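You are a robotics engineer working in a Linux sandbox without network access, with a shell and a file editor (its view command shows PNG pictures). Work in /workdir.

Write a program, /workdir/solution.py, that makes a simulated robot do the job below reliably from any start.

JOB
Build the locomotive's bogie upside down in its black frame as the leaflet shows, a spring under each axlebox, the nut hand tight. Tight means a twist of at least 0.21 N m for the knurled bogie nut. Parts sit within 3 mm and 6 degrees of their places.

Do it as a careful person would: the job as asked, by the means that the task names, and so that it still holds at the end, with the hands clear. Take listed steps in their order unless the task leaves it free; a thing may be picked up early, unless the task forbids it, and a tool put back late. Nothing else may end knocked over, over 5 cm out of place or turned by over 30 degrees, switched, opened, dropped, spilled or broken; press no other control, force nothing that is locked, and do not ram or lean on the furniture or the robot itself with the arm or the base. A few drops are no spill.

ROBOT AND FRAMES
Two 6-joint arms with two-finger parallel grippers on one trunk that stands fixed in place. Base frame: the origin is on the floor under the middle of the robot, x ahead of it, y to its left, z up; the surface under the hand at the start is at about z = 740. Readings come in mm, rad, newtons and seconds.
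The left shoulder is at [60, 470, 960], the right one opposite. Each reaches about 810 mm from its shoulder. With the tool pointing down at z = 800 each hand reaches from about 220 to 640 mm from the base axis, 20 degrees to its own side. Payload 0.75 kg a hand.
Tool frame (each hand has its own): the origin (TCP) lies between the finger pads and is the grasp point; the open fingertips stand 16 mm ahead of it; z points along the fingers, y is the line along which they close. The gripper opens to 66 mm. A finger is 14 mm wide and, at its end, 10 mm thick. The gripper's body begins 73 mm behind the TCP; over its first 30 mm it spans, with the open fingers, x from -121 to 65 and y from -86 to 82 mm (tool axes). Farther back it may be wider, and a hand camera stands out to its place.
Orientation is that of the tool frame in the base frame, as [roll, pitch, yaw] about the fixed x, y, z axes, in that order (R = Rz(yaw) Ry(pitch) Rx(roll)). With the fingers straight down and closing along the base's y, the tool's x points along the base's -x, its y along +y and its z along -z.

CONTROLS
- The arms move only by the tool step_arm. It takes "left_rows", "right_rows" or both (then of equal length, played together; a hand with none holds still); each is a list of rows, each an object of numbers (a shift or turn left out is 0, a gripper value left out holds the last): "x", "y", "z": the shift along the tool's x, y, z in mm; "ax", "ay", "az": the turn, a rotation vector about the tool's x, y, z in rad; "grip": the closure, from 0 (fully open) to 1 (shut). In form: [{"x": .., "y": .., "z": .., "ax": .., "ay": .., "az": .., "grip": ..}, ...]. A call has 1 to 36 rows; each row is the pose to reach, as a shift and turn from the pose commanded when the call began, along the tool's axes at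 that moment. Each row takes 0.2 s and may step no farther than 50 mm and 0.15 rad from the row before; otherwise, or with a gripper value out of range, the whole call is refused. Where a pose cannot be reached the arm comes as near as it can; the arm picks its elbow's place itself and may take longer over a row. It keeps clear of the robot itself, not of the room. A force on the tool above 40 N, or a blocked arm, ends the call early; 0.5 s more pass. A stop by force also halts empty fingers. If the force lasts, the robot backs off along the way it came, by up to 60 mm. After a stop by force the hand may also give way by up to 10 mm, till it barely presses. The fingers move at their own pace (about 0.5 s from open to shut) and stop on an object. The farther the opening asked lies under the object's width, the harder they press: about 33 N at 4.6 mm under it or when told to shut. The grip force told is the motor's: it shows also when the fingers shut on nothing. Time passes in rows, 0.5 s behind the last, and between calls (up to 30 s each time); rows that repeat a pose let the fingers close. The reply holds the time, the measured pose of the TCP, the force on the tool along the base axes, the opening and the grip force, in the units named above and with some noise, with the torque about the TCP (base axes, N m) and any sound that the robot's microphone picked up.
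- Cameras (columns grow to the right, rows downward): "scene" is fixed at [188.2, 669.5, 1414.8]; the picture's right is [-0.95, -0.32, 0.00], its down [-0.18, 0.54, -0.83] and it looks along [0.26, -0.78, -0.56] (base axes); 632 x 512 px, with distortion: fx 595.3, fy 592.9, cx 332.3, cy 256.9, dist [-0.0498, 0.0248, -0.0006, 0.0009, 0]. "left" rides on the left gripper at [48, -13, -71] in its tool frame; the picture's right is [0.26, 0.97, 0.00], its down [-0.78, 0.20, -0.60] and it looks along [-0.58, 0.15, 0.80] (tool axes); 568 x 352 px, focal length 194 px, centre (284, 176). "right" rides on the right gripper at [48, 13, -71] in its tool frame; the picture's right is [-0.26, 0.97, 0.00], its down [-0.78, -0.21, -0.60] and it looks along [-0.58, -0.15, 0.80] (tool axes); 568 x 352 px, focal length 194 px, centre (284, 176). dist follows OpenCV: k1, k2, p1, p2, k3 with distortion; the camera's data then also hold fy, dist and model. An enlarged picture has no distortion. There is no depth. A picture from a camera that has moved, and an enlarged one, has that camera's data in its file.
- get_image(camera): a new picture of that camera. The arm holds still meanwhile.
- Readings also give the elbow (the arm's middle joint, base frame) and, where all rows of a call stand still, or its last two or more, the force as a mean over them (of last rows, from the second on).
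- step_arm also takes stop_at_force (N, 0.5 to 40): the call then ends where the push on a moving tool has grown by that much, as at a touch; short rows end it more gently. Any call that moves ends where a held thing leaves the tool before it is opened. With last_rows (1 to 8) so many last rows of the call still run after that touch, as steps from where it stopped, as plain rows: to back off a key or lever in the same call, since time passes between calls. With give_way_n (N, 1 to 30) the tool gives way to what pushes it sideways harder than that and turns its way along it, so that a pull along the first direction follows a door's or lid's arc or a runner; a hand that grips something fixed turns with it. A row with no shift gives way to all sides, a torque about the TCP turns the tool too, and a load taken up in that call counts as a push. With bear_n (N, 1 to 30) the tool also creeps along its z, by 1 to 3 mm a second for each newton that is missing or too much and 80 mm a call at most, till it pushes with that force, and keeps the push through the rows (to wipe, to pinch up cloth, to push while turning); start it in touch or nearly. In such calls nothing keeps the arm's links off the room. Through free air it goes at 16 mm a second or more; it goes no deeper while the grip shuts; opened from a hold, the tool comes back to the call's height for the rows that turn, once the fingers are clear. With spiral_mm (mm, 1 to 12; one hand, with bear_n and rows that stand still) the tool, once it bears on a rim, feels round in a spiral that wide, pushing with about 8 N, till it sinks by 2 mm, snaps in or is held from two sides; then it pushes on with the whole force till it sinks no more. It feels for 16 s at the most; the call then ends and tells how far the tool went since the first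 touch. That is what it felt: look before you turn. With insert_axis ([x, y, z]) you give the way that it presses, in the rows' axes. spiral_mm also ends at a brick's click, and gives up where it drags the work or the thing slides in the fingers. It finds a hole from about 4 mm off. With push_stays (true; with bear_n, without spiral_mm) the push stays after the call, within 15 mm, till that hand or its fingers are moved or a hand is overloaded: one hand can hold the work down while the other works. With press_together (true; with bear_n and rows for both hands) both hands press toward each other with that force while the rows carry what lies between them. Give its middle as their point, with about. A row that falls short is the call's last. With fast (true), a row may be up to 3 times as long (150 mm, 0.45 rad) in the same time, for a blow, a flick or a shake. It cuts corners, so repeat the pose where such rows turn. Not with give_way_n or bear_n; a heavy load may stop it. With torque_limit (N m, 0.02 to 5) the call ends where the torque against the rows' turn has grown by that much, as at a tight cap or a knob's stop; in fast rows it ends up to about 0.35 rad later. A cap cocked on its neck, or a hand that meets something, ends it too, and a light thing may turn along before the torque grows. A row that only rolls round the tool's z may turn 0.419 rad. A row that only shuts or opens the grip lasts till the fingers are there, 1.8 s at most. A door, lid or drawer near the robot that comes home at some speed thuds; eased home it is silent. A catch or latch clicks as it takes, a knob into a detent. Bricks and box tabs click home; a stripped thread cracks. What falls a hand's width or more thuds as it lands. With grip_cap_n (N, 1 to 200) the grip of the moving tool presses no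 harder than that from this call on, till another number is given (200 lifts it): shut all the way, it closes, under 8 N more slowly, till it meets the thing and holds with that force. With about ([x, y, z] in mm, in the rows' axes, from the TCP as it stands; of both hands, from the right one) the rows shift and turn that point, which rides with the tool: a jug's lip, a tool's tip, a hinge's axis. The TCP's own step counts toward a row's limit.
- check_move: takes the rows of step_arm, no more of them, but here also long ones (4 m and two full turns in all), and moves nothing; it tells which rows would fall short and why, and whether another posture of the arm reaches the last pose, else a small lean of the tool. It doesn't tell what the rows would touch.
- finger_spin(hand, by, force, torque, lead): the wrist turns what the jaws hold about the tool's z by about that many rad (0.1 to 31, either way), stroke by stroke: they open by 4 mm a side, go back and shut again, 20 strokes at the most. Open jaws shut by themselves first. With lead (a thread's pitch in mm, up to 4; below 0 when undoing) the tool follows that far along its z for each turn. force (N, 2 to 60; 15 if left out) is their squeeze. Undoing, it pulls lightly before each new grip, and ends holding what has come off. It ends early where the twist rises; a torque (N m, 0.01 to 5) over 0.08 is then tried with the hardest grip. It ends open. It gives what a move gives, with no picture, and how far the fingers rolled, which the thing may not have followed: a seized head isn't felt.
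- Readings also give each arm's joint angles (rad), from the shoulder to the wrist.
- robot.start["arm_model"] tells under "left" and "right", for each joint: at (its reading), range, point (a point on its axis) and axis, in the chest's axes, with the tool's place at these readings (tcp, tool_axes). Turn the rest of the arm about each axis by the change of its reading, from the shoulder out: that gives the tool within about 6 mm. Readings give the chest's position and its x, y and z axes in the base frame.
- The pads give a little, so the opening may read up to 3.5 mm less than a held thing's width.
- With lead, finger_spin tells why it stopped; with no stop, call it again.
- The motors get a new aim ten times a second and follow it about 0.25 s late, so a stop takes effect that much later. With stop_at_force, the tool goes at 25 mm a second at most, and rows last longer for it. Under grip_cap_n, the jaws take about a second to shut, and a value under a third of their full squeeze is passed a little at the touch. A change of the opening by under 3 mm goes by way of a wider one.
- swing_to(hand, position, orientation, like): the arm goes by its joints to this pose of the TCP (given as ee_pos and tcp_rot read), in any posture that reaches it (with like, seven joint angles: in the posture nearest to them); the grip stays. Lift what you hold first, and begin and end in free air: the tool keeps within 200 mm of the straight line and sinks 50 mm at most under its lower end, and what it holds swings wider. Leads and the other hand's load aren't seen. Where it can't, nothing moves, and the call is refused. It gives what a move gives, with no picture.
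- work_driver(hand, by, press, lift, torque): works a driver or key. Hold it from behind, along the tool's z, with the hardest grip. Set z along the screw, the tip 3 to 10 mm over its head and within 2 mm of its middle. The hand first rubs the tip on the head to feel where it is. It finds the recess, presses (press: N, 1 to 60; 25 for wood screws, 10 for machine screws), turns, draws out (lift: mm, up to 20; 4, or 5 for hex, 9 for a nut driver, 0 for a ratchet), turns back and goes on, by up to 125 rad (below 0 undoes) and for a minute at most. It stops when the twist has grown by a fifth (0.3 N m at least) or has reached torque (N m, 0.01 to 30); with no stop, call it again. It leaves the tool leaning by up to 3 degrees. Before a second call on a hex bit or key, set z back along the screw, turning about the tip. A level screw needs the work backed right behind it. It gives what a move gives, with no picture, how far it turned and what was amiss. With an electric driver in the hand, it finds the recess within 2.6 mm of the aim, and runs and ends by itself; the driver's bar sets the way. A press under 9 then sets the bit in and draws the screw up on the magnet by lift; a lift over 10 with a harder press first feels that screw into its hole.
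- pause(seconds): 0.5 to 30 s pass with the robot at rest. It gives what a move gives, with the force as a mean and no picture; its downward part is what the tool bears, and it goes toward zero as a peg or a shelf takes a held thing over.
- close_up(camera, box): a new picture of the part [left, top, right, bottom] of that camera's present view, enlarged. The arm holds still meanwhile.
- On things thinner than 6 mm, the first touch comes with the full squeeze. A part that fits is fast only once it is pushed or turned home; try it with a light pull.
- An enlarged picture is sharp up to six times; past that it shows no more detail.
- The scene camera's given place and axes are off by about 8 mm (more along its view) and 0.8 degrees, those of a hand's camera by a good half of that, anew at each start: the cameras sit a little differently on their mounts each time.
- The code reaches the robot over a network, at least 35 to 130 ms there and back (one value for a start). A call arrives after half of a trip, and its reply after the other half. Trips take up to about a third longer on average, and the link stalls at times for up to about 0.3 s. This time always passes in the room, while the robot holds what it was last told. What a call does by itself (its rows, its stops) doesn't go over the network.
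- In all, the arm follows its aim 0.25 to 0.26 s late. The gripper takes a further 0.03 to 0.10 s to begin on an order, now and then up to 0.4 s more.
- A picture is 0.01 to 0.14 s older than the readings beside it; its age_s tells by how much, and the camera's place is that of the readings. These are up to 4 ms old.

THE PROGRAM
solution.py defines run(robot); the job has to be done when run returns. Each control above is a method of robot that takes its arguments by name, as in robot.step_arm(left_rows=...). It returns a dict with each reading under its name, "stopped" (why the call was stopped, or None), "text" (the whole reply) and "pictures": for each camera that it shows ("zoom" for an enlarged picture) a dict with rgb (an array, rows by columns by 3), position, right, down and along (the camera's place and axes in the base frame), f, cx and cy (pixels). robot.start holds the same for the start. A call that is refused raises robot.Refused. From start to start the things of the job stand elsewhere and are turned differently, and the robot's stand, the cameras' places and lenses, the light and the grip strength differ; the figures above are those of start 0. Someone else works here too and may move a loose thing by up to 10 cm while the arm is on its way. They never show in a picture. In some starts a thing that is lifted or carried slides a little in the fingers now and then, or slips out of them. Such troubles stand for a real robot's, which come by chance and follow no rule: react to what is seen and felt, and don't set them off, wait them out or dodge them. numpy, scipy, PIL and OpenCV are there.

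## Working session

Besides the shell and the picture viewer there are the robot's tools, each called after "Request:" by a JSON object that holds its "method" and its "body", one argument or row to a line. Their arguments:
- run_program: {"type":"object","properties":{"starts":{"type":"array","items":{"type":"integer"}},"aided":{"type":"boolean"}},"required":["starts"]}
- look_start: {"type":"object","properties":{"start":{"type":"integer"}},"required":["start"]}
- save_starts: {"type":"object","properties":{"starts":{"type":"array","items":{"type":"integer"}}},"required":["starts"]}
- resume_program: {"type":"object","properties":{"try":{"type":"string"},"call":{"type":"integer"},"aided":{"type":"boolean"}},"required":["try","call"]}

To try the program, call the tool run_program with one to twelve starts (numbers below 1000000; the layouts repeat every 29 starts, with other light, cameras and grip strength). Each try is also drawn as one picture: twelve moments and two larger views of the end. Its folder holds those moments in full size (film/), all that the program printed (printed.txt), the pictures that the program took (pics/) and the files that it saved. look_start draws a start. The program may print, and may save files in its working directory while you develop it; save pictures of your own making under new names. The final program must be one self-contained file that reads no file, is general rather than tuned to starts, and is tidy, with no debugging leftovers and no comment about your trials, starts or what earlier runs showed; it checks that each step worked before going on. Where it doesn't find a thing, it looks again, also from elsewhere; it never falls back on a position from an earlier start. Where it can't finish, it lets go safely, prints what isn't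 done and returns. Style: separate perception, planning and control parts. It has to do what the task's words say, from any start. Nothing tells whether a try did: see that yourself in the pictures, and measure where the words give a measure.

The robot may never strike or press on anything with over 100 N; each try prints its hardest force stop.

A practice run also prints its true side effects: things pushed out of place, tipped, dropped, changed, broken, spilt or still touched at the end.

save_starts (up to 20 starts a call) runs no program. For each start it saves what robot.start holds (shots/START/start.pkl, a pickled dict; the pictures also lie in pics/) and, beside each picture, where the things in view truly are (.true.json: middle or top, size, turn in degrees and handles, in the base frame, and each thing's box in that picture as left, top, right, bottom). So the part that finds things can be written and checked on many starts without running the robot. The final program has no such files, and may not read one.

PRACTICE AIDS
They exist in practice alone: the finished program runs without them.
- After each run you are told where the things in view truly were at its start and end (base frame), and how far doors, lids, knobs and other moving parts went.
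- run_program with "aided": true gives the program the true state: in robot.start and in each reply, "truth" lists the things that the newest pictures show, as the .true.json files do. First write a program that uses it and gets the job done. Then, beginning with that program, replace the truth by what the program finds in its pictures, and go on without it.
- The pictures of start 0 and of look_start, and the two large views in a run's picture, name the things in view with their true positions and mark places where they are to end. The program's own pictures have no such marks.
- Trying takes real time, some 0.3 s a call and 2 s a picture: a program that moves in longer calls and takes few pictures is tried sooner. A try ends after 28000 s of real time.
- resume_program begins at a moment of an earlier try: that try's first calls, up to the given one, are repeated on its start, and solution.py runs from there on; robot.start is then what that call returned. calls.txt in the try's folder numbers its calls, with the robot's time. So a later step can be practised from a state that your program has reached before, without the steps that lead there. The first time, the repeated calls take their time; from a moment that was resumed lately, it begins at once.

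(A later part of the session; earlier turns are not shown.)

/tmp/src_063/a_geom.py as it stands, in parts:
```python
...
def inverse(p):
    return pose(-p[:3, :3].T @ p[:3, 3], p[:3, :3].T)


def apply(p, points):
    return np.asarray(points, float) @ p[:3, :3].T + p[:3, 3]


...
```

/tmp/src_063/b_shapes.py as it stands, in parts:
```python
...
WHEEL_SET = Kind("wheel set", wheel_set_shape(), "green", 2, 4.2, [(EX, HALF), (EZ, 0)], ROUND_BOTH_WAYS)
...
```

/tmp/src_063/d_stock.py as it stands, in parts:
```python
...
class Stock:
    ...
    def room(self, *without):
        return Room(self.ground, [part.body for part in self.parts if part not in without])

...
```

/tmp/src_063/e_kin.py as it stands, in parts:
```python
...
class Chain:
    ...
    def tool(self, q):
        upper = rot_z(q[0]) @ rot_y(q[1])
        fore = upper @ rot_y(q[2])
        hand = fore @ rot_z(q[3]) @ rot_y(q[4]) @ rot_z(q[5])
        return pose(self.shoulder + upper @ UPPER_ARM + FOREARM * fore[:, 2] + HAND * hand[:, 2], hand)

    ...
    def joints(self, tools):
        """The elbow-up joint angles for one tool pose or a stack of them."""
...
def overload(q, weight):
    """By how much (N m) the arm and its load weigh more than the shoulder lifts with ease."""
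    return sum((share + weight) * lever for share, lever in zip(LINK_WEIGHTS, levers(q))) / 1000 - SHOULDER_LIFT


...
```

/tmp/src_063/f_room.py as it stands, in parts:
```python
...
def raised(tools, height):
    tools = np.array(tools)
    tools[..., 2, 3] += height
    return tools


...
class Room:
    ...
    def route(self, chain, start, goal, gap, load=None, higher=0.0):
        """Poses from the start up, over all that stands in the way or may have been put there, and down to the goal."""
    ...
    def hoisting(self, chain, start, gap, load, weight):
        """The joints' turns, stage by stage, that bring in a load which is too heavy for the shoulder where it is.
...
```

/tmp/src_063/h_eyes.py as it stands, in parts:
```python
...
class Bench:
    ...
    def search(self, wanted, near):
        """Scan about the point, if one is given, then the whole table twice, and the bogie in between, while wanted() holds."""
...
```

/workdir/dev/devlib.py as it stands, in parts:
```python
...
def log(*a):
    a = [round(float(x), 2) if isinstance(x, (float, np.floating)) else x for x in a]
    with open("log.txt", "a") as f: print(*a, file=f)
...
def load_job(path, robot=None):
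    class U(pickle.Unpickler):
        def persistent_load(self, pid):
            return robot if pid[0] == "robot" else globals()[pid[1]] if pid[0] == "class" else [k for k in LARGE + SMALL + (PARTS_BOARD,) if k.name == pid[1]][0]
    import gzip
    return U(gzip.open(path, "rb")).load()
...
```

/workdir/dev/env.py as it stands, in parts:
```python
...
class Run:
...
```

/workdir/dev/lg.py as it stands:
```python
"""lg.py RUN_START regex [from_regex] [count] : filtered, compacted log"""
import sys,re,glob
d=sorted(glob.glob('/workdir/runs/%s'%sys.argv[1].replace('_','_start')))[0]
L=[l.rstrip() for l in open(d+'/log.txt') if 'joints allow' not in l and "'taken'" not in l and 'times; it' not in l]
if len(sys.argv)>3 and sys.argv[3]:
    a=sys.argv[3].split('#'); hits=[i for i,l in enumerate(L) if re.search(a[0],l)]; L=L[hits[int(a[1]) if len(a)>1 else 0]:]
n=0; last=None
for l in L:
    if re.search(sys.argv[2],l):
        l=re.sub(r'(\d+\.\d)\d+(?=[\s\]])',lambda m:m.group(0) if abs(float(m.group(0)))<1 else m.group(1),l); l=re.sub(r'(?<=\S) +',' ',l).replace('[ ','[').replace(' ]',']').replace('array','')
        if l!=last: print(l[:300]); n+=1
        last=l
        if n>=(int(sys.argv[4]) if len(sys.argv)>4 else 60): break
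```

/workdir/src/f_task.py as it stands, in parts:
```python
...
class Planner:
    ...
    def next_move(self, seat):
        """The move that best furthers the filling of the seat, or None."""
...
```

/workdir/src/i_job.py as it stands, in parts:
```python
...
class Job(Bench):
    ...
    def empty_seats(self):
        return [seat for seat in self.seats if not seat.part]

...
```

Request:
{"method": "run_program", "body": {
  "starts": [72,74,78,79,80,81,82,83,84,85,86]
}}

```text
start 72: the program ran to its end; ended at 1597 s after 907 calls; force stops 0; side effects: none; picture: runs/064_start72/film.png
truly, at the start (base frame, mm): bogie frame middle [417.0, -207.0, 779.0], turned 8.0 degrees; bogie spring middle [631.0, 85.0, 746.0], turned 87.0 degrees; bronze axlebox middle [389.0, 210.0, 761.0], turned 83.0 degrees; bogie spring middle [344.0, 137.0, 746.0], turned -90.0 degrees; bronze axlebox middle [569.0, -189.0, 751.0], turned 171.0 degrees; bogie spring middle [389.0, 112.0, 757.0], turned -86.0 degrees; bronze axlebox middle [334.0, -25.0, 751.0], turned -15.0 degrees; bogie spring middle [562.0, 232.0, 747.0], turned 103.0 degrees; bronze axlebox middle [336.0, 236.0, 751.0], turned -81.0 degrees; wheel set middle [545.0, 169.0, 791.0], turned -90.0 degrees; wheel set middle [545.0, 64.0, 791.0], turned -90.0 degrees; keep plate middle [525.0, -50.0, 764.0], turned 0.0 degrees; thick washer middle [387.0, -45.0, 760.0], turned -90.0 degrees; knurled bogie nut middle [327.0, 66.0, 749.0], turned -65.0 degrees; pivot pin middle [510.0, 530.0, 761.0], turned -90.0 degrees; bogie parts board middle [487.0, 45.0, 766.0], turned -90.0 degrees
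truly, at the end (base frame, mm): bogie frame middle [417.0, -207.0, 779.0], turned 8.0 degrees; bogie spring middle [362.0, -245.0, 761.0], turned 174.0 degrees; bronze axlebox middle [362.0, -245.0, 779.0], turned -172.0 degrees; bronze axlebox middle [354.0, -186.0, 779.0], turned -172.0 degrees; bronze axlebox middle [472.0, -169.0, 779.0], turned 8.0 degrees; bronze axlebox middle [481.0, -228.0, 779.0], turned 8.0 degrees; wheel set middle [358.0, -216.0, 784.0], turned -172.0 degrees; wheel set middle [476.0, -199.0, 784.0], turned 8.0 degrees; keep plate middle [417.0, -207.0, 796.0], turned -172.0 degrees; thick washer middle [417.0, -207.0, 802.0], turned -97.0 degrees; knurled bogie nut middle [417.0, -207.0, 813.0], turned -33.0 degrees; valve bonnet middle [513.0, 465.0, 768.0], turned -90.0 degrees; pivot pin middle [510.0, 530.0, 761.0], turned -90.0 degrees; copper washer middle [513.0, 400.0, 759.0], turned -90.0 degrees; green t-shirt middle [507.0, -609.0, 773.0]; whistle disc middle [509.0, 343.0, 758.0], turned -90.0 degrees
The bogie is built and its nut is tight.

start 74: the program ran to its end; ended at 1465 s after 937 calls; force stops 0; side effects: none; picture: runs/064_start74/film.png
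truly, at the start (base frame, mm): bogie frame middle [493.0, -302.0, 779.0], turned 41.0 degrees; bogie spring middle [453.0, 184.0, 757.0], turned 117.0 degrees; bronze axlebox middle [406.0, 234.0, 757.0], turned 89.0 degrees; bogie spring middle [448.0, 74.0, 757.0], turned -10.0 degrees; bronze axlebox middle [493.0, 91.0, 761.0], turned -58.0 degrees; bogie spring middle [542.0, -143.0, 746.0], turned -1.0 degrees; bronze axlebox middle [319.0, 200.0, 751.0], turned 2.0 degrees; bogie spring middle [354.0, -168.0, 747.0], turned 174.0 degrees; bronze axlebox middle [330.0, -97.0, 751.0], turned -180.0 degrees; wheel set middle [626.0, 248.0, 779.0], turned -125.0 degrees; wheel set middle [591.0, 73.0, 789.0], turned -17.0 degrees; keep plate middle [525.0, -50.0, 764.0], turned 0.0 degrees; thick washer middle [387.0, -45.0, 760.0], turned -90.0 degrees; knurled bogie nut middle [323.0, 127.0, 749.0], turned -164.0 degrees; bogie parts board middle [487.0, 45.0, 766.0], turned -90.0 degrees
truly, at the end (base frame, mm): bogie frame middle [505.0, -398.0, 779.0], turned 41.0 degrees; bronze axlebox middle [570.0, -381.0, 779.0], turned -138.0 degrees; bronze axlebox middle [479.0, -460.0, 779.0], turned -139.0 degrees; bronze axlebox middle [440.0, -415.0, 779.0], turned -139.0 degrees; bogie spring middle [529.0, -336.0, 761.0], turned 171.0 degrees; bronze axlebox middle [530.0, -336.0, 779.0], turned -138.0 degrees; wheel set middle [460.0, -438.0, 784.0], turned 41.0 degrees; wheel set middle [551.0, -359.0, 784.0], turned -138.0 degrees; keep plate middle [504.0, -398.0, 796.0], turned 41.0 degrees; thick washer middle [504.0, -398.0, 802.0], turned -159.0 degrees; knurled bogie nut middle [505.0, -398.0, 813.0], turned 95.0 degrees; valve bonnet middle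 [513.0, 465.0, 768.0], turned -90.0 degrees; pivot pin middle [510.0, 530.0, 761.0], turned -90.0 degrees; copper washer middle [513.0, 400.0, 759.0], turned -90.0 degrees; green t-shirt middle [507.0, -609.0, 773.0]; whistle disc middle [509.0, 343.0, 758.0], turned -90.0 degrees
The bogie is built and its nut is tight.

start 78: the program ran to its end; ended at 1173 s after 747 calls; force stops 0; side effects: none; picture: runs/064_start78/film.png
truly, at the start (base frame, mm): bogie frame middle [461.0, -400.0, 779.0], turned -163.0 degrees; bogie spring middle [340.0, 260.0, 747.0], turned -146.0 degrees; bronze axlebox middle [641.0, 182.0, 749.0], turned -112.0 degrees; bogie spring middle [439.0, 103.0, 757.0], turned 15.0 degrees; bronze axlebox middle [325.0, -143.0, 751.0], turned -178.0 degrees; bogie spring middle [397.0, -159.0, 747.0], turned 51.0 degrees; bronze axlebox middle [565.0, -169.0, 751.0], turned 163.0 degrees; bogie spring middle [414.0, 161.0, 757.0], turned -108.0 degrees; bronze axlebox middle [503.0, -124.0, 761.0], turned -87.0 degrees; wheel set middle [534.0, 245.0, 782.0], turned 175.0 degrees; wheel set middle [545.0, 64.0, 791.0], turned -90.0 degrees; keep plate middle [525.0, -50.0, 764.0], turned 0.0 degrees; thick washer middle [387.0, -45.0, 760.0], turned -90.0 degrees; knurled bogie nut middle [416.0, -115.0, 759.0], turned -177.0 degrees; bogie parts board middle [487.0, 45.0, 766.0], turned -90.0 degrees; green t-shirt middle [507.0, -609.0, 773.0]
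truly, at the end (base frame, mm): bogie frame middle [460.0, -401.0, 779.0], turned -163.0 degrees; bronze axlebox middle [412.0, -447.0, 779.0], turned 17.0 degrees; bronze axlebox middle [508.0, -354.0, 779.0], turned -163.0 degrees; bogie spring middle [509.0, -355.0, 761.0], turned 6.0 degrees; bronze axlebox middle [394.0, -390.0, 779.0], turned -163.0 degrees; bogie spring middle [394.0, -390.0, 761.0], turned 150.0 degrees; bronze axlebox middle [526.0, -412.0, 779.0], turned -163.0 degrees; wheel set middle [403.0, -417.0, 784.0], turned 17.0 degrees; wheel set middle [517.0, -383.0, 784.0], turned -163.0 degrees; keep plate middle [460.0, -401.0, 796.0], turned 17.0 degrees; thick washer middle [461.0, -401.0, 802.0], turned -118.0 degrees; knurled bogie nut middle [460.0, -401.0, 813.0], turned 138.0 degrees; valve bonnet middle [513.0, 465.0, 768.0], turned -90.0 degrees; copper washer middle [513.0, 400.0, 759.0], turned -90.0 degrees; green t-shirt middle [507.0, -609.0, 773.0]; whistle disc middle [509.0, 343.0, 758.0], turned -90.0 degrees
The bogie is built and its nut is tight.

start 79: the program ran to its end; ended at 1166 s after 740 calls; force stops 0; side effects: none; picture: runs/064_start79/film.png
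truly, at the start (base frame, mm): bogie frame middle [411.0, -365.0, 779.0], turned -141.0 degrees; bogie spring middle [355.0, -153.0, 746.0], turned 179.0 degrees; bronze axlebox middle [339.0, 254.0, 751.0], turned 0.0 degrees; bogie spring middle [393.0, -189.0, 747.0], turned 161.0 degrees; bronze axlebox middle [279.0, 191.0, 749.0], turned 138.0 degrees; bogie spring middle [505.0, -151.0, 746.0], turned 179.0 degrees; bronze axlebox middle [353.0, -243.0, 751.0], turned 51.0 degrees; bogie spring middle [352.0, -182.0, 747.0], turned -78.0 degrees; bronze axlebox middle [375.0, 77.0, 761.0], turned 65.0 degrees; wheel set middle [552.0, 201.0, 783.0], turned 100.0 degrees; wheel set middle [495.0, 64.0, 791.0], turned -90.0 degrees; keep plate middle [475.0, -50.0, 764.0], turned 0.0 degrees; thick washer middle [337.0, -45.0, 760.0], turned -90.0 degrees; knurled bogie nut middle [271.0, -126.0, 749.0], turned -67.0 degrees; bogie parts board middle [437.0, 45.0, 766.0], turned -90.0 degrees; green t-shirt middle [457.0, -609.0, 773.0]
truly, at the end (base frame, mm): bogie frame middle [410.0, -366.0, 779.0], turned -141.0 degrees; bogie spring middle [344.0, -380.0, 761.0], turned 8.0 degrees; bronze axlebox middle [382.0, -427.0, 779.0], turned 39.0 degrees; bronze axlebox middle [345.0, -380.0, 779.0], turned 39.0 degrees; bronze axlebox middle [438.0, -305.0, 779.0], turned 39.0 degrees; bogie spring middle [438.0, -305.0, 761.0], turned -100.0 degrees; bronze axlebox middle [476.0, -351.0, 779.0], turned 39.0 degrees; wheel set middle [363.0, -403.0, 784.0], turned -141.0 degrees; wheel set middle [456.0, -328.0, 784.0], turned -141.0 degrees; keep plate middle [411.0, -365.0, 796.0], turned -141.0 degrees; thick washer middle [410.0, -366.0, 802.0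], turned -111.0 degrees; knurled bogie nut middle [410.0, -366.0, 813.0], turned -82.0 degrees; valve bonnet middle [463.0, 465.0, 768.0], turned -90.0 degrees; pivot pin middle [460.0, 530.0, 761.0], turned -90.0 degrees; copper washer middle [463.0, 400.0, 759.0], turned -90.0 degrees; green t-shirt middle [457.0, -609.0, 773.0]
The bogie is built and its nut is tight.

start 80: the program ran to its end; ended at 1367 s after 907 calls; force stops 1, the hardest at 40 N; side effects: none; picture: runs/064_start80/film.png
truly, at the start (base frame, mm): bogie frame middle [540.0, -313.0, 779.0], turned 9.0 degrees; bogie spring middle [413.0, 38.0, 757.0], turned -47.0 degrees; bronze axlebox middle [445.0, -180.0, 761.0], turned 158.0 degrees; bogie spring middle [428.0, -13.0, 757.0], turned 91.0 degrees; bronze axlebox middle [377.0, 111.0, 749.0], turned 124.0 degrees; bogie spring middle [382.0, -59.0, 747.0], turned -168.0 degrees; bronze axlebox middle [528.0, 35.0, 761.0], turned 115.0 degrees; bogie spring middle [443.0, 109.0, 757.0], turned 31.0 degrees; bronze axlebox middle [380.0, -9.0, 751.0], turned -32.0 degrees; wheel set middle [608.0, 145.0, 784.0], turned -170.0 degrees; wheel set middle [623.0, -4.0, 789.0], turned 88.0 degrees; keep plate middle [575.0, -100.0, 764.0], turned 0.0 degrees; thick washer middle [437.0, -95.0, 760.0], turned -90.0 degrees; knurled bogie nut middle [556.0, -415.0, 749.0], turned -6.0 degrees; bogie parts board middle [537.0, -5.0, 766.0], turned -90.0 degrees; green t-shirt middle [557.0, -659.0, 773.0]
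truly, at the end (base frame, mm): bogie frame middle [537.0, -314.0, 779.0], turned 10.0 degrees; bronze axlebox middle [592.0, -274.0, 779.0], turned -170.0 degrees; bronze axlebox middle [473.0, -294.0, 779.0], turned -170.0 degrees; bronze axlebox middle [483.0, -353.0, 779.0], turned 10.0 degrees; bronze axlebox middle [602.0, -333.0, 779.0], turned 10.0 degrees; wheel set middle [597.0, -304.0, 784.0], turned 10.0 degrees; wheel set middle [478.0, -323.0, 784.0], turned 10.0 degrees; keep plate middle [537.0, -313.0, 796.0], turned -170.0 degrees; thick washer middle [537.0, -314.0, 802.0], turned -120.0 degrees; knurled bogie nut middle [537.0, -314.0, 813.0], turned -69.0 degrees; green t-shirt middle [557.0, -659.0, 773.0]; whistle parts board middle [599.0, 465.0, 753.0], turned -90.0 degrees; whistle disc middle [559.0, 293.0, 758.0], turned -90.0 degrees
The bogie is built and its nut is tight.

start 81: the program ran to its end; ended at 1574 s after 1064 calls; force stops 0; side effects: none; picture: runs/064_start81/film.png
truly, at the start (base frame, mm): bogie frame middle [529.0, -271.0, 779.0], turned -24.0 degrees; bogie spring middle [344.0, 31.0, 746.0], turned -90.0 degrees; bronze axlebox middle [411.0, 177.0, 761.0], turned 85.0 degrees; bogie spring middle [644.0, 117.0, 747.0], turned -56.0 degrees; bronze axlebox middle [588.0, -170.0, 751.0], turned 18.0 degrees; bogie spring middle [443.0, 189.0, 757.0], turned 135.0 degrees; bronze axlebox middle [374.0, 246.0, 749.0], turned -178.0 degrees; bogie spring middle [367.0, -235.0, 747.0], turned 170.0 degrees; bronze axlebox middle [383.0, -179.0, 751.0], turned -179.0 degrees; wheel set middle [582.0, 208.0, 787.0], turned -49.0 degrees; wheel set middle [545.0, 65.0, 791.0], turned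 -90.0 degrees; keep plate middle [525.0, -50.0, 764.0], turned 0.0 degrees; thick washer middle [387.0, -45.0, 760.0], turned -90.0 degrees; knurled bogie nut middle [326.0, 139.0, 749.0], turned 15.0 degrees; bogie parts board middle [487.0, 45.0, 766.0], turned -90.0 degrees; whistle disc middle [509.0, 343.0, 758.0], turned -90.0 degrees
truly, at the end (base frame, mm): bogie frame middle [529.0, -271.0, 779.0], turned -24.0 degrees; bronze axlebox middle [571.0, -323.0, 779.0], turned -24.0 degrees; bronze axlebox middle [486.0, -220.0, 779.0], turned -24.0 degrees; bogie spring middle [572.0, -322.0, 761.0], turned -84.0 degrees; bronze axlebox middle [596.0, -267.0, 779.0], turned -24.0 degrees; bogie spring middle [462.0, -274.0, 761.0], turned 117.0 degrees; bronze axlebox middle [461.0, -275.0, 779.0], turned 156.0 degrees; wheel set middle [474.0, -247.0, 784.0], turned -24.0 degrees; wheel set middle [583.0, -296.0, 784.0], turned -24.0 degrees; keep plate middle [529.0, -271.0, 796.0], turned -24.0 degrees; thick washer middle [529.0, -271.0, 802.0], turned -143.0 degrees; knurled bogie nut middle [529.0, -271.0, 813.0], turned -75.0 degrees; valve bonnet middle [513.0, 465.0, 768.0], turned -90.0 degrees; pivot pin middle [510.0, 530.0, 761.0], turned -90.0 degrees; copper washer middle [513.0, 400.0, 759.0], turned -90.0 degrees; green t-shirt middle [507.0, -609.0, 773.0]
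The bogie is built and its nut is tight.

start 82: the program ran to its end; ended at 1912 s after 1164 calls; force stops 0; side effects: bg wheels1 on the floor; picture: runs/064_start82/film.png
truly, at the start (base frame, mm): bogie frame middle [457.0, -347.0, 779.0], turned 84.0 degrees; bogie spring middle [377.0, 172.0, 757.0], turned 12.0 degrees; bronze axlebox middle [475.0, 211.0, 751.0], turned 172.0 degrees; bogie spring middle [321.0, 87.0, 747.0], turned 175.0 degrees; bronze axlebox middle [395.0, -204.0, 749.0], turned 108.0 degrees; bogie spring middle [342.0, -179.0, 747.0], turned -13.0 degrees; bronze axlebox middle [327.0, -47.0, 749.0], turned -33.0 degrees; bogie spring middle [428.0, 137.0, 757.0], turned 7.0 degrees; bronze axlebox middle [516.0, -164.0, 761.0], turned 18.0 degrees; wheel set middle [588.0, 159.0, 784.0], turned 92.0 degrees; wheel set middle [545.0, 14.0, 791.0], turned -90.0 degrees; keep plate middle [525.0, -100.0, 764.0], turned 0.0 degrees; thick washer middle [387.0, -95.0, 760.0], turned -90.0 degrees; knurled bogie nut middle [332.0, 32.0, 749.0], turned 36.0 degrees; bogie parts board middle [487.0, -5.0, 766.0], turned -90.0 degrees; bogie leaflet middle [779.0, -178.0, 873.0], turned -82.0 degrees
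truly, at the end (base frame, mm): bogie frame middle [457.0, -347.0, 779.0], turned 84.0 degrees; bronze axlebox middle [481.0, -410.0, 779.0], turned 84.0 degrees; bronze axlebox middle [434.0, -285.0, 779.0], turned -96.0 degrees; bronze axlebox middle [493.0, -291.0, 779.0], turned 84.0 degrees; bronze axlebox middle [421.0, -404.0, 779.0], turned 84.0 degrees; wheel set middle [463.0, -287.0, 784.0], turned 84.0 degrees; keep plate middle [525.0, -100.0, 764.0], turned 0.0 degrees; thick washer middle [387.0, -95.0, 760.0], turned -90.0 degrees; pivot pin middle [510.0, 480.0, 761.0], turned -90.0 degrees; valve bonnet middle [513.0, 415.0, 768.0], turned -90.0 degrees; copper washer middle [513.0, 350.0, 759.0], turned -90.0 degrees; whistle parts board middle [549.0, 465.0, 753.0], turned -90.0 degrees; spacer sleeve middle [583.0, 430.0, 771.0], turned -90.0 degrees; whistle disc middle [509.0, 293.0, 758.0], turned -90.0 degrees; green t-shirt middle [507.0, -659.0, 773.0]; whistle bell middle [583.0, 365.0, 773.0], turned -90.0 degrees
Not done: the wheel set could not be fitted. Still to be fitted: wheel set, keep plate, washer, nut

start 83: the program ran to its end; ended at 1268 s after 853 calls; force stops 0; side effects: none; picture: runs/064_start83/film.png
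truly, at the start (base frame, mm): bogie frame middle [386.0, -386.0, 779.0], turned -51.0 degrees; bogie spring middle [405.0, -194.0, 746.0], turned 180.0 degrees; bronze axlebox middle [281.0, 208.0, 751.0], turned 105.0 degrees; bogie spring middle [328.0, 201.0, 747.0], turned 10.0 degrees; bronze axlebox middle [599.0, 159.0, 749.0], turned 120.0 degrees; bogie spring middle [511.0, -193.0, 746.0], turned 1.0 degrees; bronze axlebox middle [285.0, -126.0, 751.0], turned -171.0 degrees; bogie spring middle [332.0, -140.0, 757.0], turned 39.0 degrees; bronze axlebox middle [463.0, -200.0, 756.0], turned -94.0 degrees; wheel set middle [472.0, 205.0, 779.0], turned 88.0 degrees; wheel set middle [495.0, 14.0, 791.0], turned -90.0 degrees; keep plate middle [475.0, -100.0, 764.0], turned 0.0 degrees; thick washer middle [337.0, -95.0, 760.0], turned -90.0 degrees; knurled bogie nut middle [345.0, 61.0, 759.0], turned 178.0 degrees; bogie parts board middle [437.0, -5.0, 766.0], turned -90.0 degrees; whistle disc middle [459.0, 293.0, 758.0], turned -90.0 degrees
truly, at the end (base frame, mm): bogie frame middle [386.0, -386.0, 779.0], turned -51.0 degrees; bogie spring middle [447.0, -414.0, 761.0], turned -86.0 degrees; bronze axlebox middle [447.0, -414.0, 779.0], turned -51.0 degrees; bronze axlebox middle [324.0, -358.0, 779.0], turned 128.0 degrees; bronze axlebox middle [371.0, -321.0, 779.0], turned -51.0 degrees; wheel set middle [423.0, -433.0, 784.0], turned 129.0 degrees; wheel set middle [348.0, -340.0, 784.0], turned 129.0 degrees; keep plate middle [385.0, -386.0, 796.0], turned -51.0 degrees; thick washer middle [386.0, -386.0, 802.0], turned -157.0 degrees; knurled bogie nut middle [386.0, -386.0, 813.0], turned 88.0 degrees; pivot pin middle [460.0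, 480.0, 761.0], turned -90.0 degrees; valve bonnet middle [463.0, 415.0, 768.0], turned -90.0 degrees; copper washer middle [463.0, 350.0, 759.0], turned -90.0 degrees; whistle parts board middle [499.0, 465.0, 753.0], turned -90.0 degrees; spacer sleeve middle [533.0, 430.0, 771.0], turned -90.0 degrees; whistle bell middle [533.0, 365.0, 773.0], turned -90.0 degrees
The bogie is built and its nut is tight.

start 84: the program ran to its end; ended at 1263 s after 803 calls; force stops 1, the hardest at 40 N; side effects: none; picture: runs/064_start84/film.png
truly, at the start (base frame, mm): bogie frame middle [450.0, -330.0, 779.0], turned -16.0 degrees; bogie spring middle [346.0, 235.0, 747.0], turned 8.0 degrees; bronze axlebox middle [283.0, -32.0, 751.0], turned -96.0 degrees; bogie spring middle [280.0, 180.0, 747.0], turned 139.0 degrees; bronze axlebox middle [335.0, -163.0, 751.0], turned 53.0 degrees; bogie spring middle [292.0, 138.0, 747.0], turned -143.0 degrees; bronze axlebox middle [277.0, 105.0, 749.0], turned -107.0 degrees; bogie spring middle [323.0, -119.0, 757.0], turned -126.0 degrees; bronze axlebox middle [322.0, 194.0, 761.0], turned -11.0 degrees; wheel set middle [521.0, 283.0, 779.0], turned 91.0 degrees; wheel set middle [495.0, 64.0, 791.0], turned -90.0 degrees; keep plate middle [475.0, -50.0, 764.0], turned 0.0 degrees; thick washer middle [337.0, -45.0, 760.0], turned -90.0 degrees; knurled bogie nut middle [486.0, -150.0, 749.0], turned -131.0 degrees; bogie parts board middle [437.0, 45.0, 766.0], turned -90.0 degrees; whistle disc middle [459.0, 343.0, 758.0], turned -90.0 degrees
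truly, at the end (base frame, mm): bogie frame middle [449.0, -330.0, 779.0], turned -16.0 degrees; bogie spring middle [498.0, -375.0, 761.0], turned -35.0 degrees; bronze axlebox middle [399.0, -285.0, 779.0], turned 164.0 degrees; bronze axlebox middle [383.0, -343.0, 779.0], turned -16.0 degrees; bronze axlebox middle [498.0, -376.0, 779.0], turned 164.0 degrees; bronze axlebox middle [515.0, -318.0, 779.0], turned -16.0 degrees; wheel set middle [506.0, -348.0, 784.0], turned 164.0 degrees; wheel set middle [391.0, -314.0, 784.0], turned 164.0 degrees; keep plate middle [449.0, -330.0, 796.0], turned 164.0 degrees; thick washer middle [449.0, -330.0, 802.0], turned -122.0 degrees; knurled bogie nut middle [449.0, -330.0, 813.0], turned 146.0 degrees; valve bonnet middle [463.0, 465.0, 768.0], turned -90.0 degrees; pivot pin middle [460.0, 530.0, 761.0], turned -90.0 degrees; copper washer middle [463.0, 400.0, 759.0], turned -90.0 degrees; green t-shirt middle [457.0, -609.0, 773.0]; whistle disc middle [459.0, 343.0, 758.0], turned -90.0 degrees
The bogie is built and its nut is tight.

start 85: the program ran to its end; ended at 1436 s after 906 calls; force stops 0; side effects: none; picture: runs/064_start85/film.png
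truly, at the start (base frame, mm): bogie frame middle [482.0, -374.0, 779.0], turned 111.0 degrees; bogie spring middle [379.0, 65.0, 747.0], turned -13.0 degrees; bronze axlebox middle [543.0, 178.0, 751.0], turned 146.0 degrees; bogie spring middle [405.0, 106.0, 757.0], turned 67.0 degrees; bronze axlebox middle [653.0, 147.0, 751.0], turned -139.0 degrees; bogie spring middle [410.0, -246.0, 747.0], turned 28.0 degrees; bronze axlebox middle [462.0, 63.0, 761.0], turned 139.0 degrees; bogie spring middle [438.0, -182.0, 757.0], turned 102.0 degrees; bronze axlebox middle [379.0, -30.0, 749.0], turned -65.0 degrees; wheel set middle [595.0, 70.0, 791.0], turned -90.0 degrees; wheel set middle [595.0, -35.0, 791.0], turned -90.0 degrees; keep plate middle [575.0, -150.0, 764.0], turned 0.0 degrees; thick washer middle [437.0, -145.0, 760.0], turned -90.0 degrees; knurled bogie nut middle [389.0, -138.0, 750.0], turned -6.0 degrees; bogie parts board middle [537.0, -55.0, 766.0], turned -90.0 degrees; whistle disc middle [559.0, 243.0, 758.0], turned -90.0 degrees
truly, at the end (base frame, mm): bogie frame middle [480.0, -375.0, 779.0], turned 110.0 degrees; bronze axlebox middle [473.0, -441.0, 779.0], turned 110.0 degrees; bronze axlebox middle [529.0, -421.0, 779.0], turned -70.0 degrees; bronze axlebox middle [487.0, -308.0, 779.0], turned -70.0 degrees; bronze axlebox middle [431.0, -329.0, 779.0], turned 110.0 degrees; wheel set middle [458.0, -319.0, 784.0], turned 110.0 degrees; wheel set middle [500.0, -431.0, 784.0], turned -70.0 degrees; keep plate middle [480.0, -375.0, 796.0], turned 110.0 degrees; thick washer middle [481.0, -375.0, 802.0], turned -115.0 degrees; knurled bogie nut middle [480.0, -375.0, 813.0], turned -23.0 degrees; valve bonnet middle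 [563.0, 365.0, 768.0], turned -90.0 degrees; whistle parts board middle [599.0, 415.0, 753.0], turned -90.0 degrees; copper washer middle [563.0, 300.0, 759.0], turned -90.0 degrees; green t-shirt middle [557.0, -709.0, 773.0]; whistle disc middle [559.0, 243.0, 758.0], turned -90.0 degrees; whistle bell middle [633.0, 315.0, 773.0], turned -90.0 degrees
The bogie is built and its nut is tight.

start 86: the program ran to its end; ended at 1238 s after 776 calls; force stops 0; side effects: none; picture: runs/064_start86/film.png
truly, at the start (base frame, mm): bogie frame middle [415.0, -285.0, 779.0], turned -154.0 degrees; bogie spring middle [328.0, -87.0, 747.0], turned 118.0 degrees; bronze axlebox middle [475.0, 158.0, 761.0], turned 26.0 degrees; bogie spring middle [335.0, 207.0, 747.0], turned 80.0 degrees; bronze axlebox middle [496.0, -120.0, 761.0], turned -138.0 degrees; bronze axlebox middle [466.0, 245.0, 751.0], turned 89.0 degrees; bogie spring middle [317.0, 249.0, 747.0], turned -141.0 degrees; bronze axlebox middle [366.0, -114.0, 761.0], turned -90.0 degrees; wheel set middle [572.0, 277.0, 779.0], turned 81.0 degrees; wheel set middle [545.0, 64.0, 791.0], turned -90.0 degrees; keep plate middle [525.0, -50.0, 764.0], turned 0.0 degrees; thick washer middle [387.0, -45.0, 760.0], turned -90.0 degrees; knurled bogie nut middle [319.0, -44.0, 749.0], turned 89.0 degrees; whistle disc middle [509.0, 343.0, 758.0], turned -90.0 degrees; bogie parts board middle [487.0, 45.0, 766.0], turned -90.0 degrees; whistle bowl middle [577.0, 345.0, 799.0], turned -90.0 degrees
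truly, at the end (base frame, mm): bogie frame middle [414.0, -285.0, 779.0], turned -154.0 degrees; bronze axlebox middle [347.0, -284.0, 779.0], turned 26.0 degrees; bogie spring middle [482.0, -285.0, 761.0], turned -63.0 degrees; bronze axlebox middle [373.0, -338.0, 779.0], turned 26.0 degrees; bogie spring middle [347.0, -284.0, 761.0], turned 166.0 degrees; bronze axlebox middle [455.0, -232.0, 779.0], turned -154.0 degrees; wheel set middle [359.0, -310.0, 784.0], turned 26.0 degrees; wheel set middle [468.0, -258.0, 784.0], turned 26.0 degrees; keep plate middle [414.0, -285.0, 796.0], turned -154.0 degrees; thick washer middle [415.0, -285.0, 802.0], turned -110.0 degrees; knurled bogie nut middle [414.0, -285.0, 813.0], turned 61.0 degrees; valve bonnet middle [513.0, 465.0, 768.0], turned -90.0 degrees; pivot pin middle [510.0, 530.0, 761.0], turned -90.0 degrees; green t-shirt middle [507.0, -609.0, 773.0]; copper washer middle [513.0, 400.0, 759.0], turned -90.0 degrees; whistle disc middle [509.0, 343.0, 758.0], turned -90.0 degrees
The bogie is built and its nut is tight.
```

```bash
cd /workdir; python3 dev/lg.py 064_82 '.' 'PLAN wheel' 150 | grep -v 'ease\|heave' | cut -c1-200 | head -110
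```

```text
PLAN wheel set right seat [547.1 18.7 791.3] [467.2 -283.8 789.6] cost 3.5 lean [46.6 15.4] 13.0 27.0 33.0 [0. 0. 6.] t 769.5 cpu 73.6
      rows 507 right 2 [495.8 -379.1 859.8] 13.2
      rows 508 right 21 [466.5 -284.0 854.8] 13.2
    view 165 f 194
  frame 0.8 1154 [-0.14 0.29 -0.36 0.2 0.13 0.04] z 739.62
      rows 510 right 2 [468.2 -285.5 855.4] 39.0
      rows 511 right 17 [544.2 2.7 866.7] 39.0
    view 166 f 255
  sight 0.75 False [546.9 20.0 789.3] [-0.27 1.2 -2.0]
  adapt [-0.27 1.2 -2.0 0. -0.83 -0.2] [0.06] 14.61
      rows 513 right 2 [544.0 4.4 867.6] 27.4
      rows 514 right 8 [543.0 9.8 801.6] 27.4
      rows 515 right 2 [546.2 16.4 800.2] 27.4
      rows 516 right 2 [546.7 15.2 795.6] 27.4
      rows 517 right 2 [545.0 16.9 794.9] 27.4
      rows 518 right 2 [546.0 15.4 793.3] 27.4
      rows 519 right 2 [545.8 16.3 793.5] 12.5
  grip -0.09 12.5 13.0 [0.45 0.45 0.13 0.11 -2.0 -1.5]
      rows 520 right 2 [546.4 16.0 793.9] 12.5
      rows 521 right 2 [546.6 16.0 794.0] 12.5
      rows 522 right 2 [544.3 16.5 796.1] 12.5
      rows 523 right 2 [547.5 14.7 800.4] 12.5
      rows 524 right 2 [546.3 17.6 805.9] 12.5
      rows 525 right 13 [564.4 30.6 870.4] 12.5
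  hoist [564.4 30.6 870.4] [0.67 1.0 0.75 0.62 0.76 0.45] 1.9 [2.3, 1.3, -13.7]
  !! 526 step_arm stopped in row 15 (right hand): the held thing left the tool; the commanded {'heard': 'thud, thud'}
      rows 526 right 27 STOP [432.8 2.1 880.0] 0.0
TROUBLE the wheel set has left the fingers
      rows 527 right 2 [434.2 2.5 876.5] 0.0
      rows 528 right 2 [434.0 2.9 876.7] 7.8
      rows 529 right 5 [438.6 -3.2 898.1] 7.8
LOST wheel set [430.1 5.1 875.9]
      rows 530 right 32 [398.1 -15.4 972.7] 7.8
    view 167 f 194
    view 168 f 455
      rows 533 right 10 [528.6 -107.7 977.7] 7.8
    view 169 f 194
    view 170 f 486
      rows 536 right 33 [319.1 -468.8 1019.2] 7.8
      rows 537 left 18 [416.9 136.6 999.0] 27.3
      rows 538 left 2 [417.2 136.3 999.0] 14.3
    view 171 f 194
    view 172 f 473
      rows 541 left 18 [324.4 469.9 1019.1] 14.3
      rows 542 right 29 [299.3 9.9 1007.8] 7.8
    view 173 f 194
    view 174 f 485
      rows 545 right 17 [422.2 -172.6 1001.2] 7.8
    view 175 f 194
    view 176 f 491
      rows 548 right 12 [457.9 -303.8 979.2] 7.8
      rows 549 right 2 [458.2 -304.5 979.3] 13.8
    view 177 f 194
  frame 0.82 802 [0.34 0.77 1.6 0.04 -0. 0.06] z 741.22
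    view 178 f 408
      rows 552 right 9 [440.0 -393.1 979.0] 13.8
      rows 553 right 2 [439.9 -393.1 979.0] 13.8
    view 179 f 194
  frame 0.78 1045 [-0.61 -1.4 1.4 -0.4 0.21 -0.14] z 742.7
    view 180 f 453
      rows 556 right 19 [501.6 -386.4 979.4] 13.8
      rows 557 right 2 [501.7 -386.3 979.5] 13.8
    view 181 f 194
  frame 0.79 1316 [0.63 0.54 -2.2 0.07 -0.35 0.16] z 740.49
    view 182 f 483
  ASTRAY wheel set [178, 180, 182] 0.0 [-18.7 -60.9 69.4] 7.78
      rows 560 right 16 [454.7 -64.0 1010.7] 13.8
    view 183 f 194
    view 184 f 453
      rows 563 right 18 [281.8 -98.9 988.5] 13.8
    view 185 f 194
    view 186 f 456
      rows 566 right 36 [315.6 -469.6 1015.4] 13.8
      rows 567 left 15 [480.0 242.1 993.6] 14.3
    view 187 f 194
    view 188 f 490
      rows 570 left 15 [320.4 470.2 1021.0] 14.3
      rows 571 right 36 [527.9 -75.3 997.0] 13.8
      rows 572 right 4 [528.3 -69.5 997.1] 13.8
    view 189 f 194
    view 190 f 430
      rows 575 right 36 [318.4 -468.4 1014.7] 13.8
      rows 576 right 2 [317.8 -468.6 1014.5] 13.8
      rows 577 left 13 [331.7 240.1 988.6] 14.3
    view 191 f 194
    view 192 f 486
      rows 580 left 20 [578.2 234.2 996.8] 14.3
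    view 193 f 194
    view 194 f 483
      rows 583 left 21 [321.9 472.7 1018.7] 14.3
      rows 584 right 16 [515.5 -313.2 1001.8] 13.8
    view 195 f 194
    view 196 f 427
      rows 587 right 11 [390.5 -311.7 1004.0] 13.8
    view 197 f 194
    view 198 f 477
      rows 590 right 15 [587.0 -342.1 1000.0] 13.8
    view 199 f 194
    view 200 f 493
      rows 593 right 30 [442.1 -499.0 915.8] 13.8
      rows 594 right 2 [442.0 -499.0 915.8] 13.8
    view 201 f 194
  frame 0.79 1256 [-0.07 -1.0 1.0 -0.1 0.2 -0.08] z 741.57
    view 202 f 419
      rows 597 right 25 [373.6 -358.2 976.6] 13.8
      rows 598 right 2 [373.5 -358.2 976.5] 13.8
    view 203 f 194
  frame 0.81 1201 [0.3 1.0 -1.0 0.13 -0.16 -0.2] z 740.52
    view 204 f 487
      rows 601 right 19 [514.6 -322.8 977.3] 13.8
```

View /workdir/runs/064_start82/film.png

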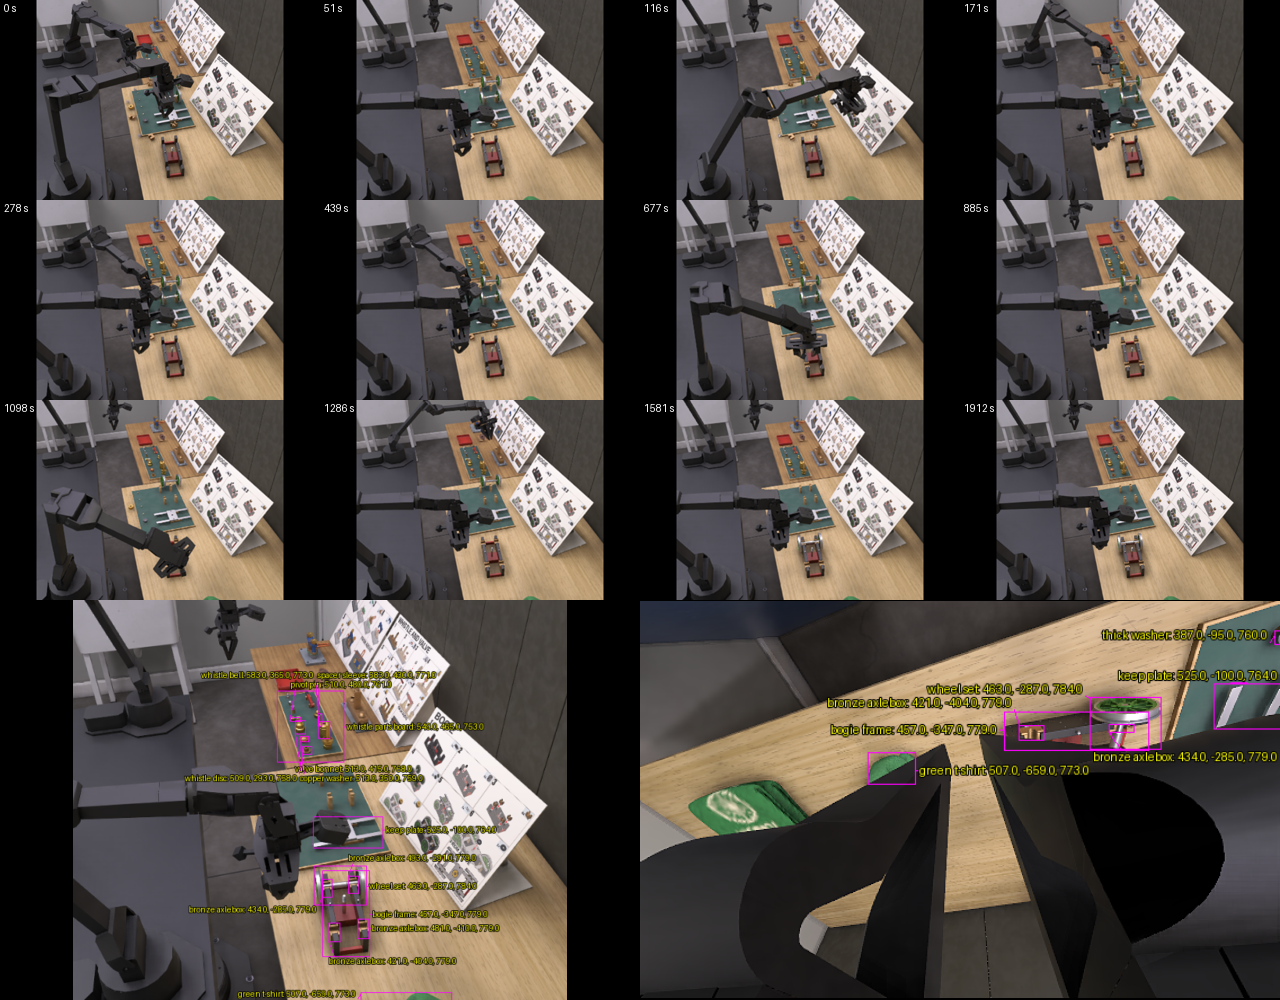

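```bash
cd /workdir; sed -n 130,182p src/f_room.py; cat > /tmp/sl.py <<'E'
import glob,re
tot=0;runs=0;slipruns=0
import collections
C=collections.Counter(); M=collections.Counter()
for d in sorted(glob.glob('/workdir/runs/0[3-9][0-9]_start*')):
    try: L=open(d+'/log.txt').read().split('\n')
    except: continue
    if any('CHAOS' in l or 'chaos' in l for l in L): continue
    runs+=1; s=0
    for i,l in enumerate(L):
        m=re.match(r'PLAN (\w+( set| plate)?) ',l)
        if m: M[m.group(1)]+=1
        if 'the held thing left the tool' in l and '!!' in l:
            plan=[x for x in L[:i] if x.startswith('PLAN')][-1:] or ['']
            m=re.match(r'PLAN (\w+( set| plate)?) ',plan[0]); C[m and m.group(1)]+=1; s=1
            if 'wheel' in plan[0]:
                rows=[x for x in L[max(0,i-12):i+2] if ' rows ' in x][-2:]
                nxt=next((x for x in L[i:] if x.startswith('stock')),'')
                w=re.findall(r"'wheel set', \(?(?:array\()?\[([^\]]*)\]",nxt)
                print(d[-11:],re.sub(r' +',' ',plan[0][15:75]),'|',' > '.join(re.search(r'\[.*\]',r).group(0) for r in rows),re.search(r'row \d+',l).group(0),rows[-1].split()[3],'|',[re.sub(r'\.\d*| ','',x) for x in w],nxt[-15:])
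    slipruns+=s
print(runs,slipruns,C,M)
E
python3 /tmp/sl.py | cut -c1-260
```

```text
    def ceiling(self):
        """A map of the least height to travel at."""
        tops = np.maximum(np.maximum(self.tops, self.ground.canopy), TABLE + 28).astype(np.float32)
        return cv2.dilate(tops, disc(self.TRAVEL_MARGIN / CELL)) + self.TRAVEL_MARGIN

    def free(self):
        """A map of the distance to the nearest thing or edge."""
        bare = (self.ground.room > 0) & (self.tops == 0) & (np.abs(self.ground.beyond_board(GRID)) > CELL)
        return cv2.distanceTransform(bare.astype(np.uint8), cv2.DIST_L2, 3) * CELL

    def lack(self, tools, gap, load=None, floor=0.0):
        """By how much each pose is too low to travel at; load holds points in the tool's axes."""
        points = hand_points(tools, gap)
        if load is not None:
            points = np.concatenate([points, load @ tools[:, :3, :3].transpose(0, 2, 1) + tools[:, None, :3, 3]], 1)
        return (np.maximum(at(self.ceiling, points), np.reshape(floor, (-1, 1))) - points[..., 2]).max(1)

    def route(self, chain, start, goal, gap, load=None, higher=0.0):
        """Poses from the start up, over all that stands in the way or may have been put there, and down to the goal."""
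        way = np.array([start] + chain.sweep(start, goal))
        along = np.cumsum(np.r_[0, np.linalg.norm(np.diff(way[:, :2, 3], axis=0), axis=1)])
        lifted, floor = way, (self.TRAVEL_FLOOR + higher) * (np.minimum(along, along[-1] - along) > 30)
        for _ in range(2):
            least = lifted[:, 2, 3] + self.lack(lifted, gap, load, floor)
            heights = (least - self.TRAVEL_SLOPE * np.abs(along[:, None] - along)).max(1)
            heights = np.maximum(heights, lifted[:, 2, 3])
            lifted = np.array([chain.within_reach(tool) for tool in raised(way, heights - way[:, 2, 3])])
        return line(start, lifted[0]) + list(lifted[1:]) + line(lifted[-1], goal)

    def hoisting(self, chain, start, gap, load, weight):
        """The joints' turns, stage by stage, that bring in a load which is too heavy for the shoulder where it is.

        The elbow lifts it and the wrist tucks it under the forearm; only then does the shoulder
        rise and the elbow bend. These two never work against each other, which would read as a blow.
        """
        first, best = chain.joints(start), None
        most_lift = max(first[2] - CRANK - 0.22, 0)
        for lift in np.unique(np.minimum(np.arange(0, 0.6, 0.08), most_lift)):
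            wrists = [backed(chain.tool(q), HAND)[:3, 3] for q in (first, first - lift * np.eye(6)[2])]
            lifted = chain.joints(shifted(start, wrists[1] - wrists[0]))
            for swivel, bend, roll in itertools.product((0, -0.5, 0.5, -0.9, 0.9), (1.0, 1.5, 1.85, 2.12), (0, -0.7, 0.7)):
                tucked = np.r_[lifted[:3], swivel, max(bend, lifted[4]), np.clip(lifted[5] + roll, -2.8, 2.8)]
                cost = 10 * max(overload(tucked, weight), 0) + leverage(tucked) + 0.3 * np.abs(tucked - lifted).sum()
                if best is None or cost < best[0]:
                    tools = np.array([chain.tool(q) for q in np.linspace(lifted, tucked, 7)])
                    cost += max(self.lack(tools, gap, load).max(), 0) ** 2 / 30
                    if best is None or cost < best[0]:
                        best = cost, lifted, tucked
        _, lifted, tucked = best
        return lifted - first, tucked - lifted, vec(0, -0.33, -0.04, 0, 0, 0), vec(0, 0.02, 0.45, 0, -0.3, 0)
/051_start8 left table [547.72 167.79 792.18] [416. 32. 788.67] co | [553.59 169.21 820.  ] > [553.16 164.79 825.82] row 2 27 | ['553,166,784'] 65]), 0.66)] []
055_start46 right seat [498.2 15.69 791.49] [ 333.29 -447.05 791.56] | [494.19  11.1  805.49] > [511.15  27.12 876.04] row 8 14 | ['502,104,786'] 43]), 0.58)] []
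062_start63 right seat [368.66 15.02 788.67] [ 441.07 -498.8 788.67] | [369.49  17.62 805.63] > [403.51 -25.58 895.25] row 10 33 | ['448,69,779'] 33]), 0.64)] []
062_start66 right seat [544.97 60. 791.57] [ 453.29 -356.88 791.29] | [548.83  56.17 808.4 ] > [561.65  71.91 876.75] row 16 25 | ['546,164,791', '553,81,784'] 91]), 0.53)] []
062_start66 right seat [401.27 31.23 788.67] [ 453.43 -357.03 790.98] | [414.61  47.42 860.06] > [414.82  47.29 860.33] row 1 16 | ['554,84,788'] ] ['wheel set']
063_start77 right seat [ 480.92 -400.54 779. ] [ 452.22 -202.17 790. | [ 482.76 -404.02  795.65] > [ 487.12 -330.44  885.09] row 13 23 | ['524,256,779', '468,-268,778'] 2 ]), 0.61)] []
064_start82 right seat [547.19 18.79 791.37] [ 467.2 -283.89 789.67] | [564.41  30.61 870.48] > [432.83   2.19 880.01] row 15 27 | ['586,166,783'] ] ['wheel set']
112 20 Counter({'axlebox': 14, 'wheel set': 7, 'nut': 4, 'keep plate': 4}) Counter({'spring': 547, 'axlebox': 512, 'wheel set': 274, 'nut': 87, 'keep plate': 68, 'washer': 57, 'parts': 22, 'frame': 1})
```

```bash
cd /workdir; ls runs/064_start82/job*; cat > /tmp/a.py <<'E'
exec(open('/workdir/dev/t_plan.py').read().split("if __name__")[0])
R=Run('064_82'); j=load_job(R.d+'/job_0506.pk'); S=j.stock; P=j.planner
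seat=j.empty_seats()[0]; m=P.next_move(seat); print(m.start[:3,3],m.goal[:3,3],m.cost)
arm=m.arm; room=S.room(m.part); load=apply(inverse(m.grasp),m.part.kind.shape.vertices)
t=raised(m.pick,12); q=arm.chain.joints(t)
def show(q):
    T=arm.chain.tool(q); W=T@inverse(m.grasp); a=W[:3,2]
    print(T[:3,3].round(),'heading %.0f tilt %.0f'%(np.degrees(np.arctan(a[1]/a[0])),np.degrees(np.arcsin(a[2]))),'low %.0f'%apply(T,load)[:,2].min(),q.round(2),'ov %.1f'%overload(q,WHEEL_SET.weight))
show(q)
for turns in room.hoisting(arm.chain,t,13,load,WHEEL_SET.weight):
    for k in range(3): q=q+turns/3; show(q)
    print()
way=room.route(arm.chain,arm.chain.tool(q),raised(m.goal@m.grasp,75),13,load)
for T in way[::4]: show(arm.chain.joints(T))
E
python3 /tmp/a.py; grep -n "^WHEEL_SET" src/b_shapes.py
```

```text
runs/064_start82/job_0135.pk
runs/064_start82/job_0167.pk
runs/064_start82/job_0213.pk
runs/064_start82/job_0260.pk
runs/064_start82/job_0307.pk
runs/064_start82/job_0356.pk
runs/064_start82/job_0407.pk
runs/064_start82/job_0445.pk
runs/064_start82/job_0506.pk
runs/064_start82/job_0526trouble.pk
runs/064_start82/job_0559hunt.pk
runs/064_start82/job_0604hunt.pk
runs/064_start82/job_0672hunt.pk
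runs/064_start82/job_0709hunt.pk
runs/064_start82/job_0754hunt.pk
runs/064_start82/job_0818hunt.pk
runs/064_start82/job_0891.pk
runs/064_start82/job_0983hunt.pk
runs/064_start82/job_1072hunt.pk
runs/064_start82/job_1162hunt.pk
[547.19  18.79 791.37] [ 467.2  -283.89  789.67] 3.592046916852743
[546.  15. 807.] heading 0 tilt -1 low 764 [0.67 1.01 0.99 0.81 0.56 0.21] ov 1.6
[552.  22. 831.] heading 1 tilt -1 low 787 [0.67 1.01 0.91 0.74 0.62 0.3 ] ov 1.7
[557.  26. 853.] heading 1 tilt -1 low 809 [0.67 1.01 0.83 0.67 0.69 0.38] ov 1.9
[563.  28. 876.] heading 0 tilt -1 low 832 [0.67 1.01 0.75 0.6  0.75 0.47] ov 1.9

[474.  13. 860.] heading 25 tilt -14 low 807 [0.67 1.01 0.75 0.7  1.2  0.23] ov 1.3
[391. -24. 881.] heading 54 tilt -24 low 822 [ 0.67  1.01  0.75  0.8   1.66 -0.  ] ov 0.7
[336. -80. 928.] heading 88 tilt -23 low 872 [ 0.67  1.01  0.75  0.9   2.12 -0.23] ov 0.1

[337. -79. 982.] heading 86 tilt -18 low 928 [ 0.67  0.9   0.74  0.9   2.12 -0.23] ov -0.1
[ 334.  -81. 1035.] heading 84 tilt -13 low 984 [ 0.67  0.79  0.72  0.9   2.12 -0.23] ov -0.4
[ 327.  -88. 1087.] heading 83 tilt -8 low 1039 [ 0.67  0.68  0.71  0.9   2.12 -0.23] ov -0.8

[ 326.  -78. 1048.] heading 79 tilt -12 low 998 [ 0.67  0.69  0.86  0.9   2.02 -0.23] ov -0.7
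[ 322.  -74. 1007.] heading 76 tilt -16 low 954 [ 0.67  0.69  1.01  0.9   1.92 -0.23] ov -0.7
[314. -74. 965.] heading 72 tilt -21 low 909 [ 0.67  0.7   1.16  0.9   1.82 -0.23] ov -0.8

[314. -74. 965.] heading 72 tilt -21 low 909 [ 0.67  0.7   1.16  0.9   1.82 -0.23] ov -0.8
[ 340. -100.  948.] heading 54 tilt -30 low 886 [ 0.64  0.61  1.25  0.71  1.68 -0.03] ov -1.1
[ 368. -135.  932.] heading 34 tilt -33 low 868 [0.61 0.53 1.34 0.51 1.54 0.14] ov -1.4
[ 397. -177.  915.] heading 17 tilt -28 low 854 [0.58 0.45 1.46 0.31 1.37 0.3 ] ov -1.8
[ 425. -220.  899.] heading 5 tilt -19 low 842 [0.55 0.39 1.59 0.12 1.18 0.45] ov -2.1
[ 450. -259.  885.] heading -2 tilt -8 low 834 [ 0.52  0.34  1.72 -0.07  0.97  0.6 ] ov -2.4
[ 466. -284.  870.] heading -6 tilt 0 low 825 [ 0.5   0.32  1.83 -0.22  0.78  0.73] ov -2.6
186:WHEEL_SET = Kind("wheel set", wheel_set_shape(), "green", 2, 4.2, [(EX, HALF), (EZ, 0)], ROUND_BOTH_WAYS)
```

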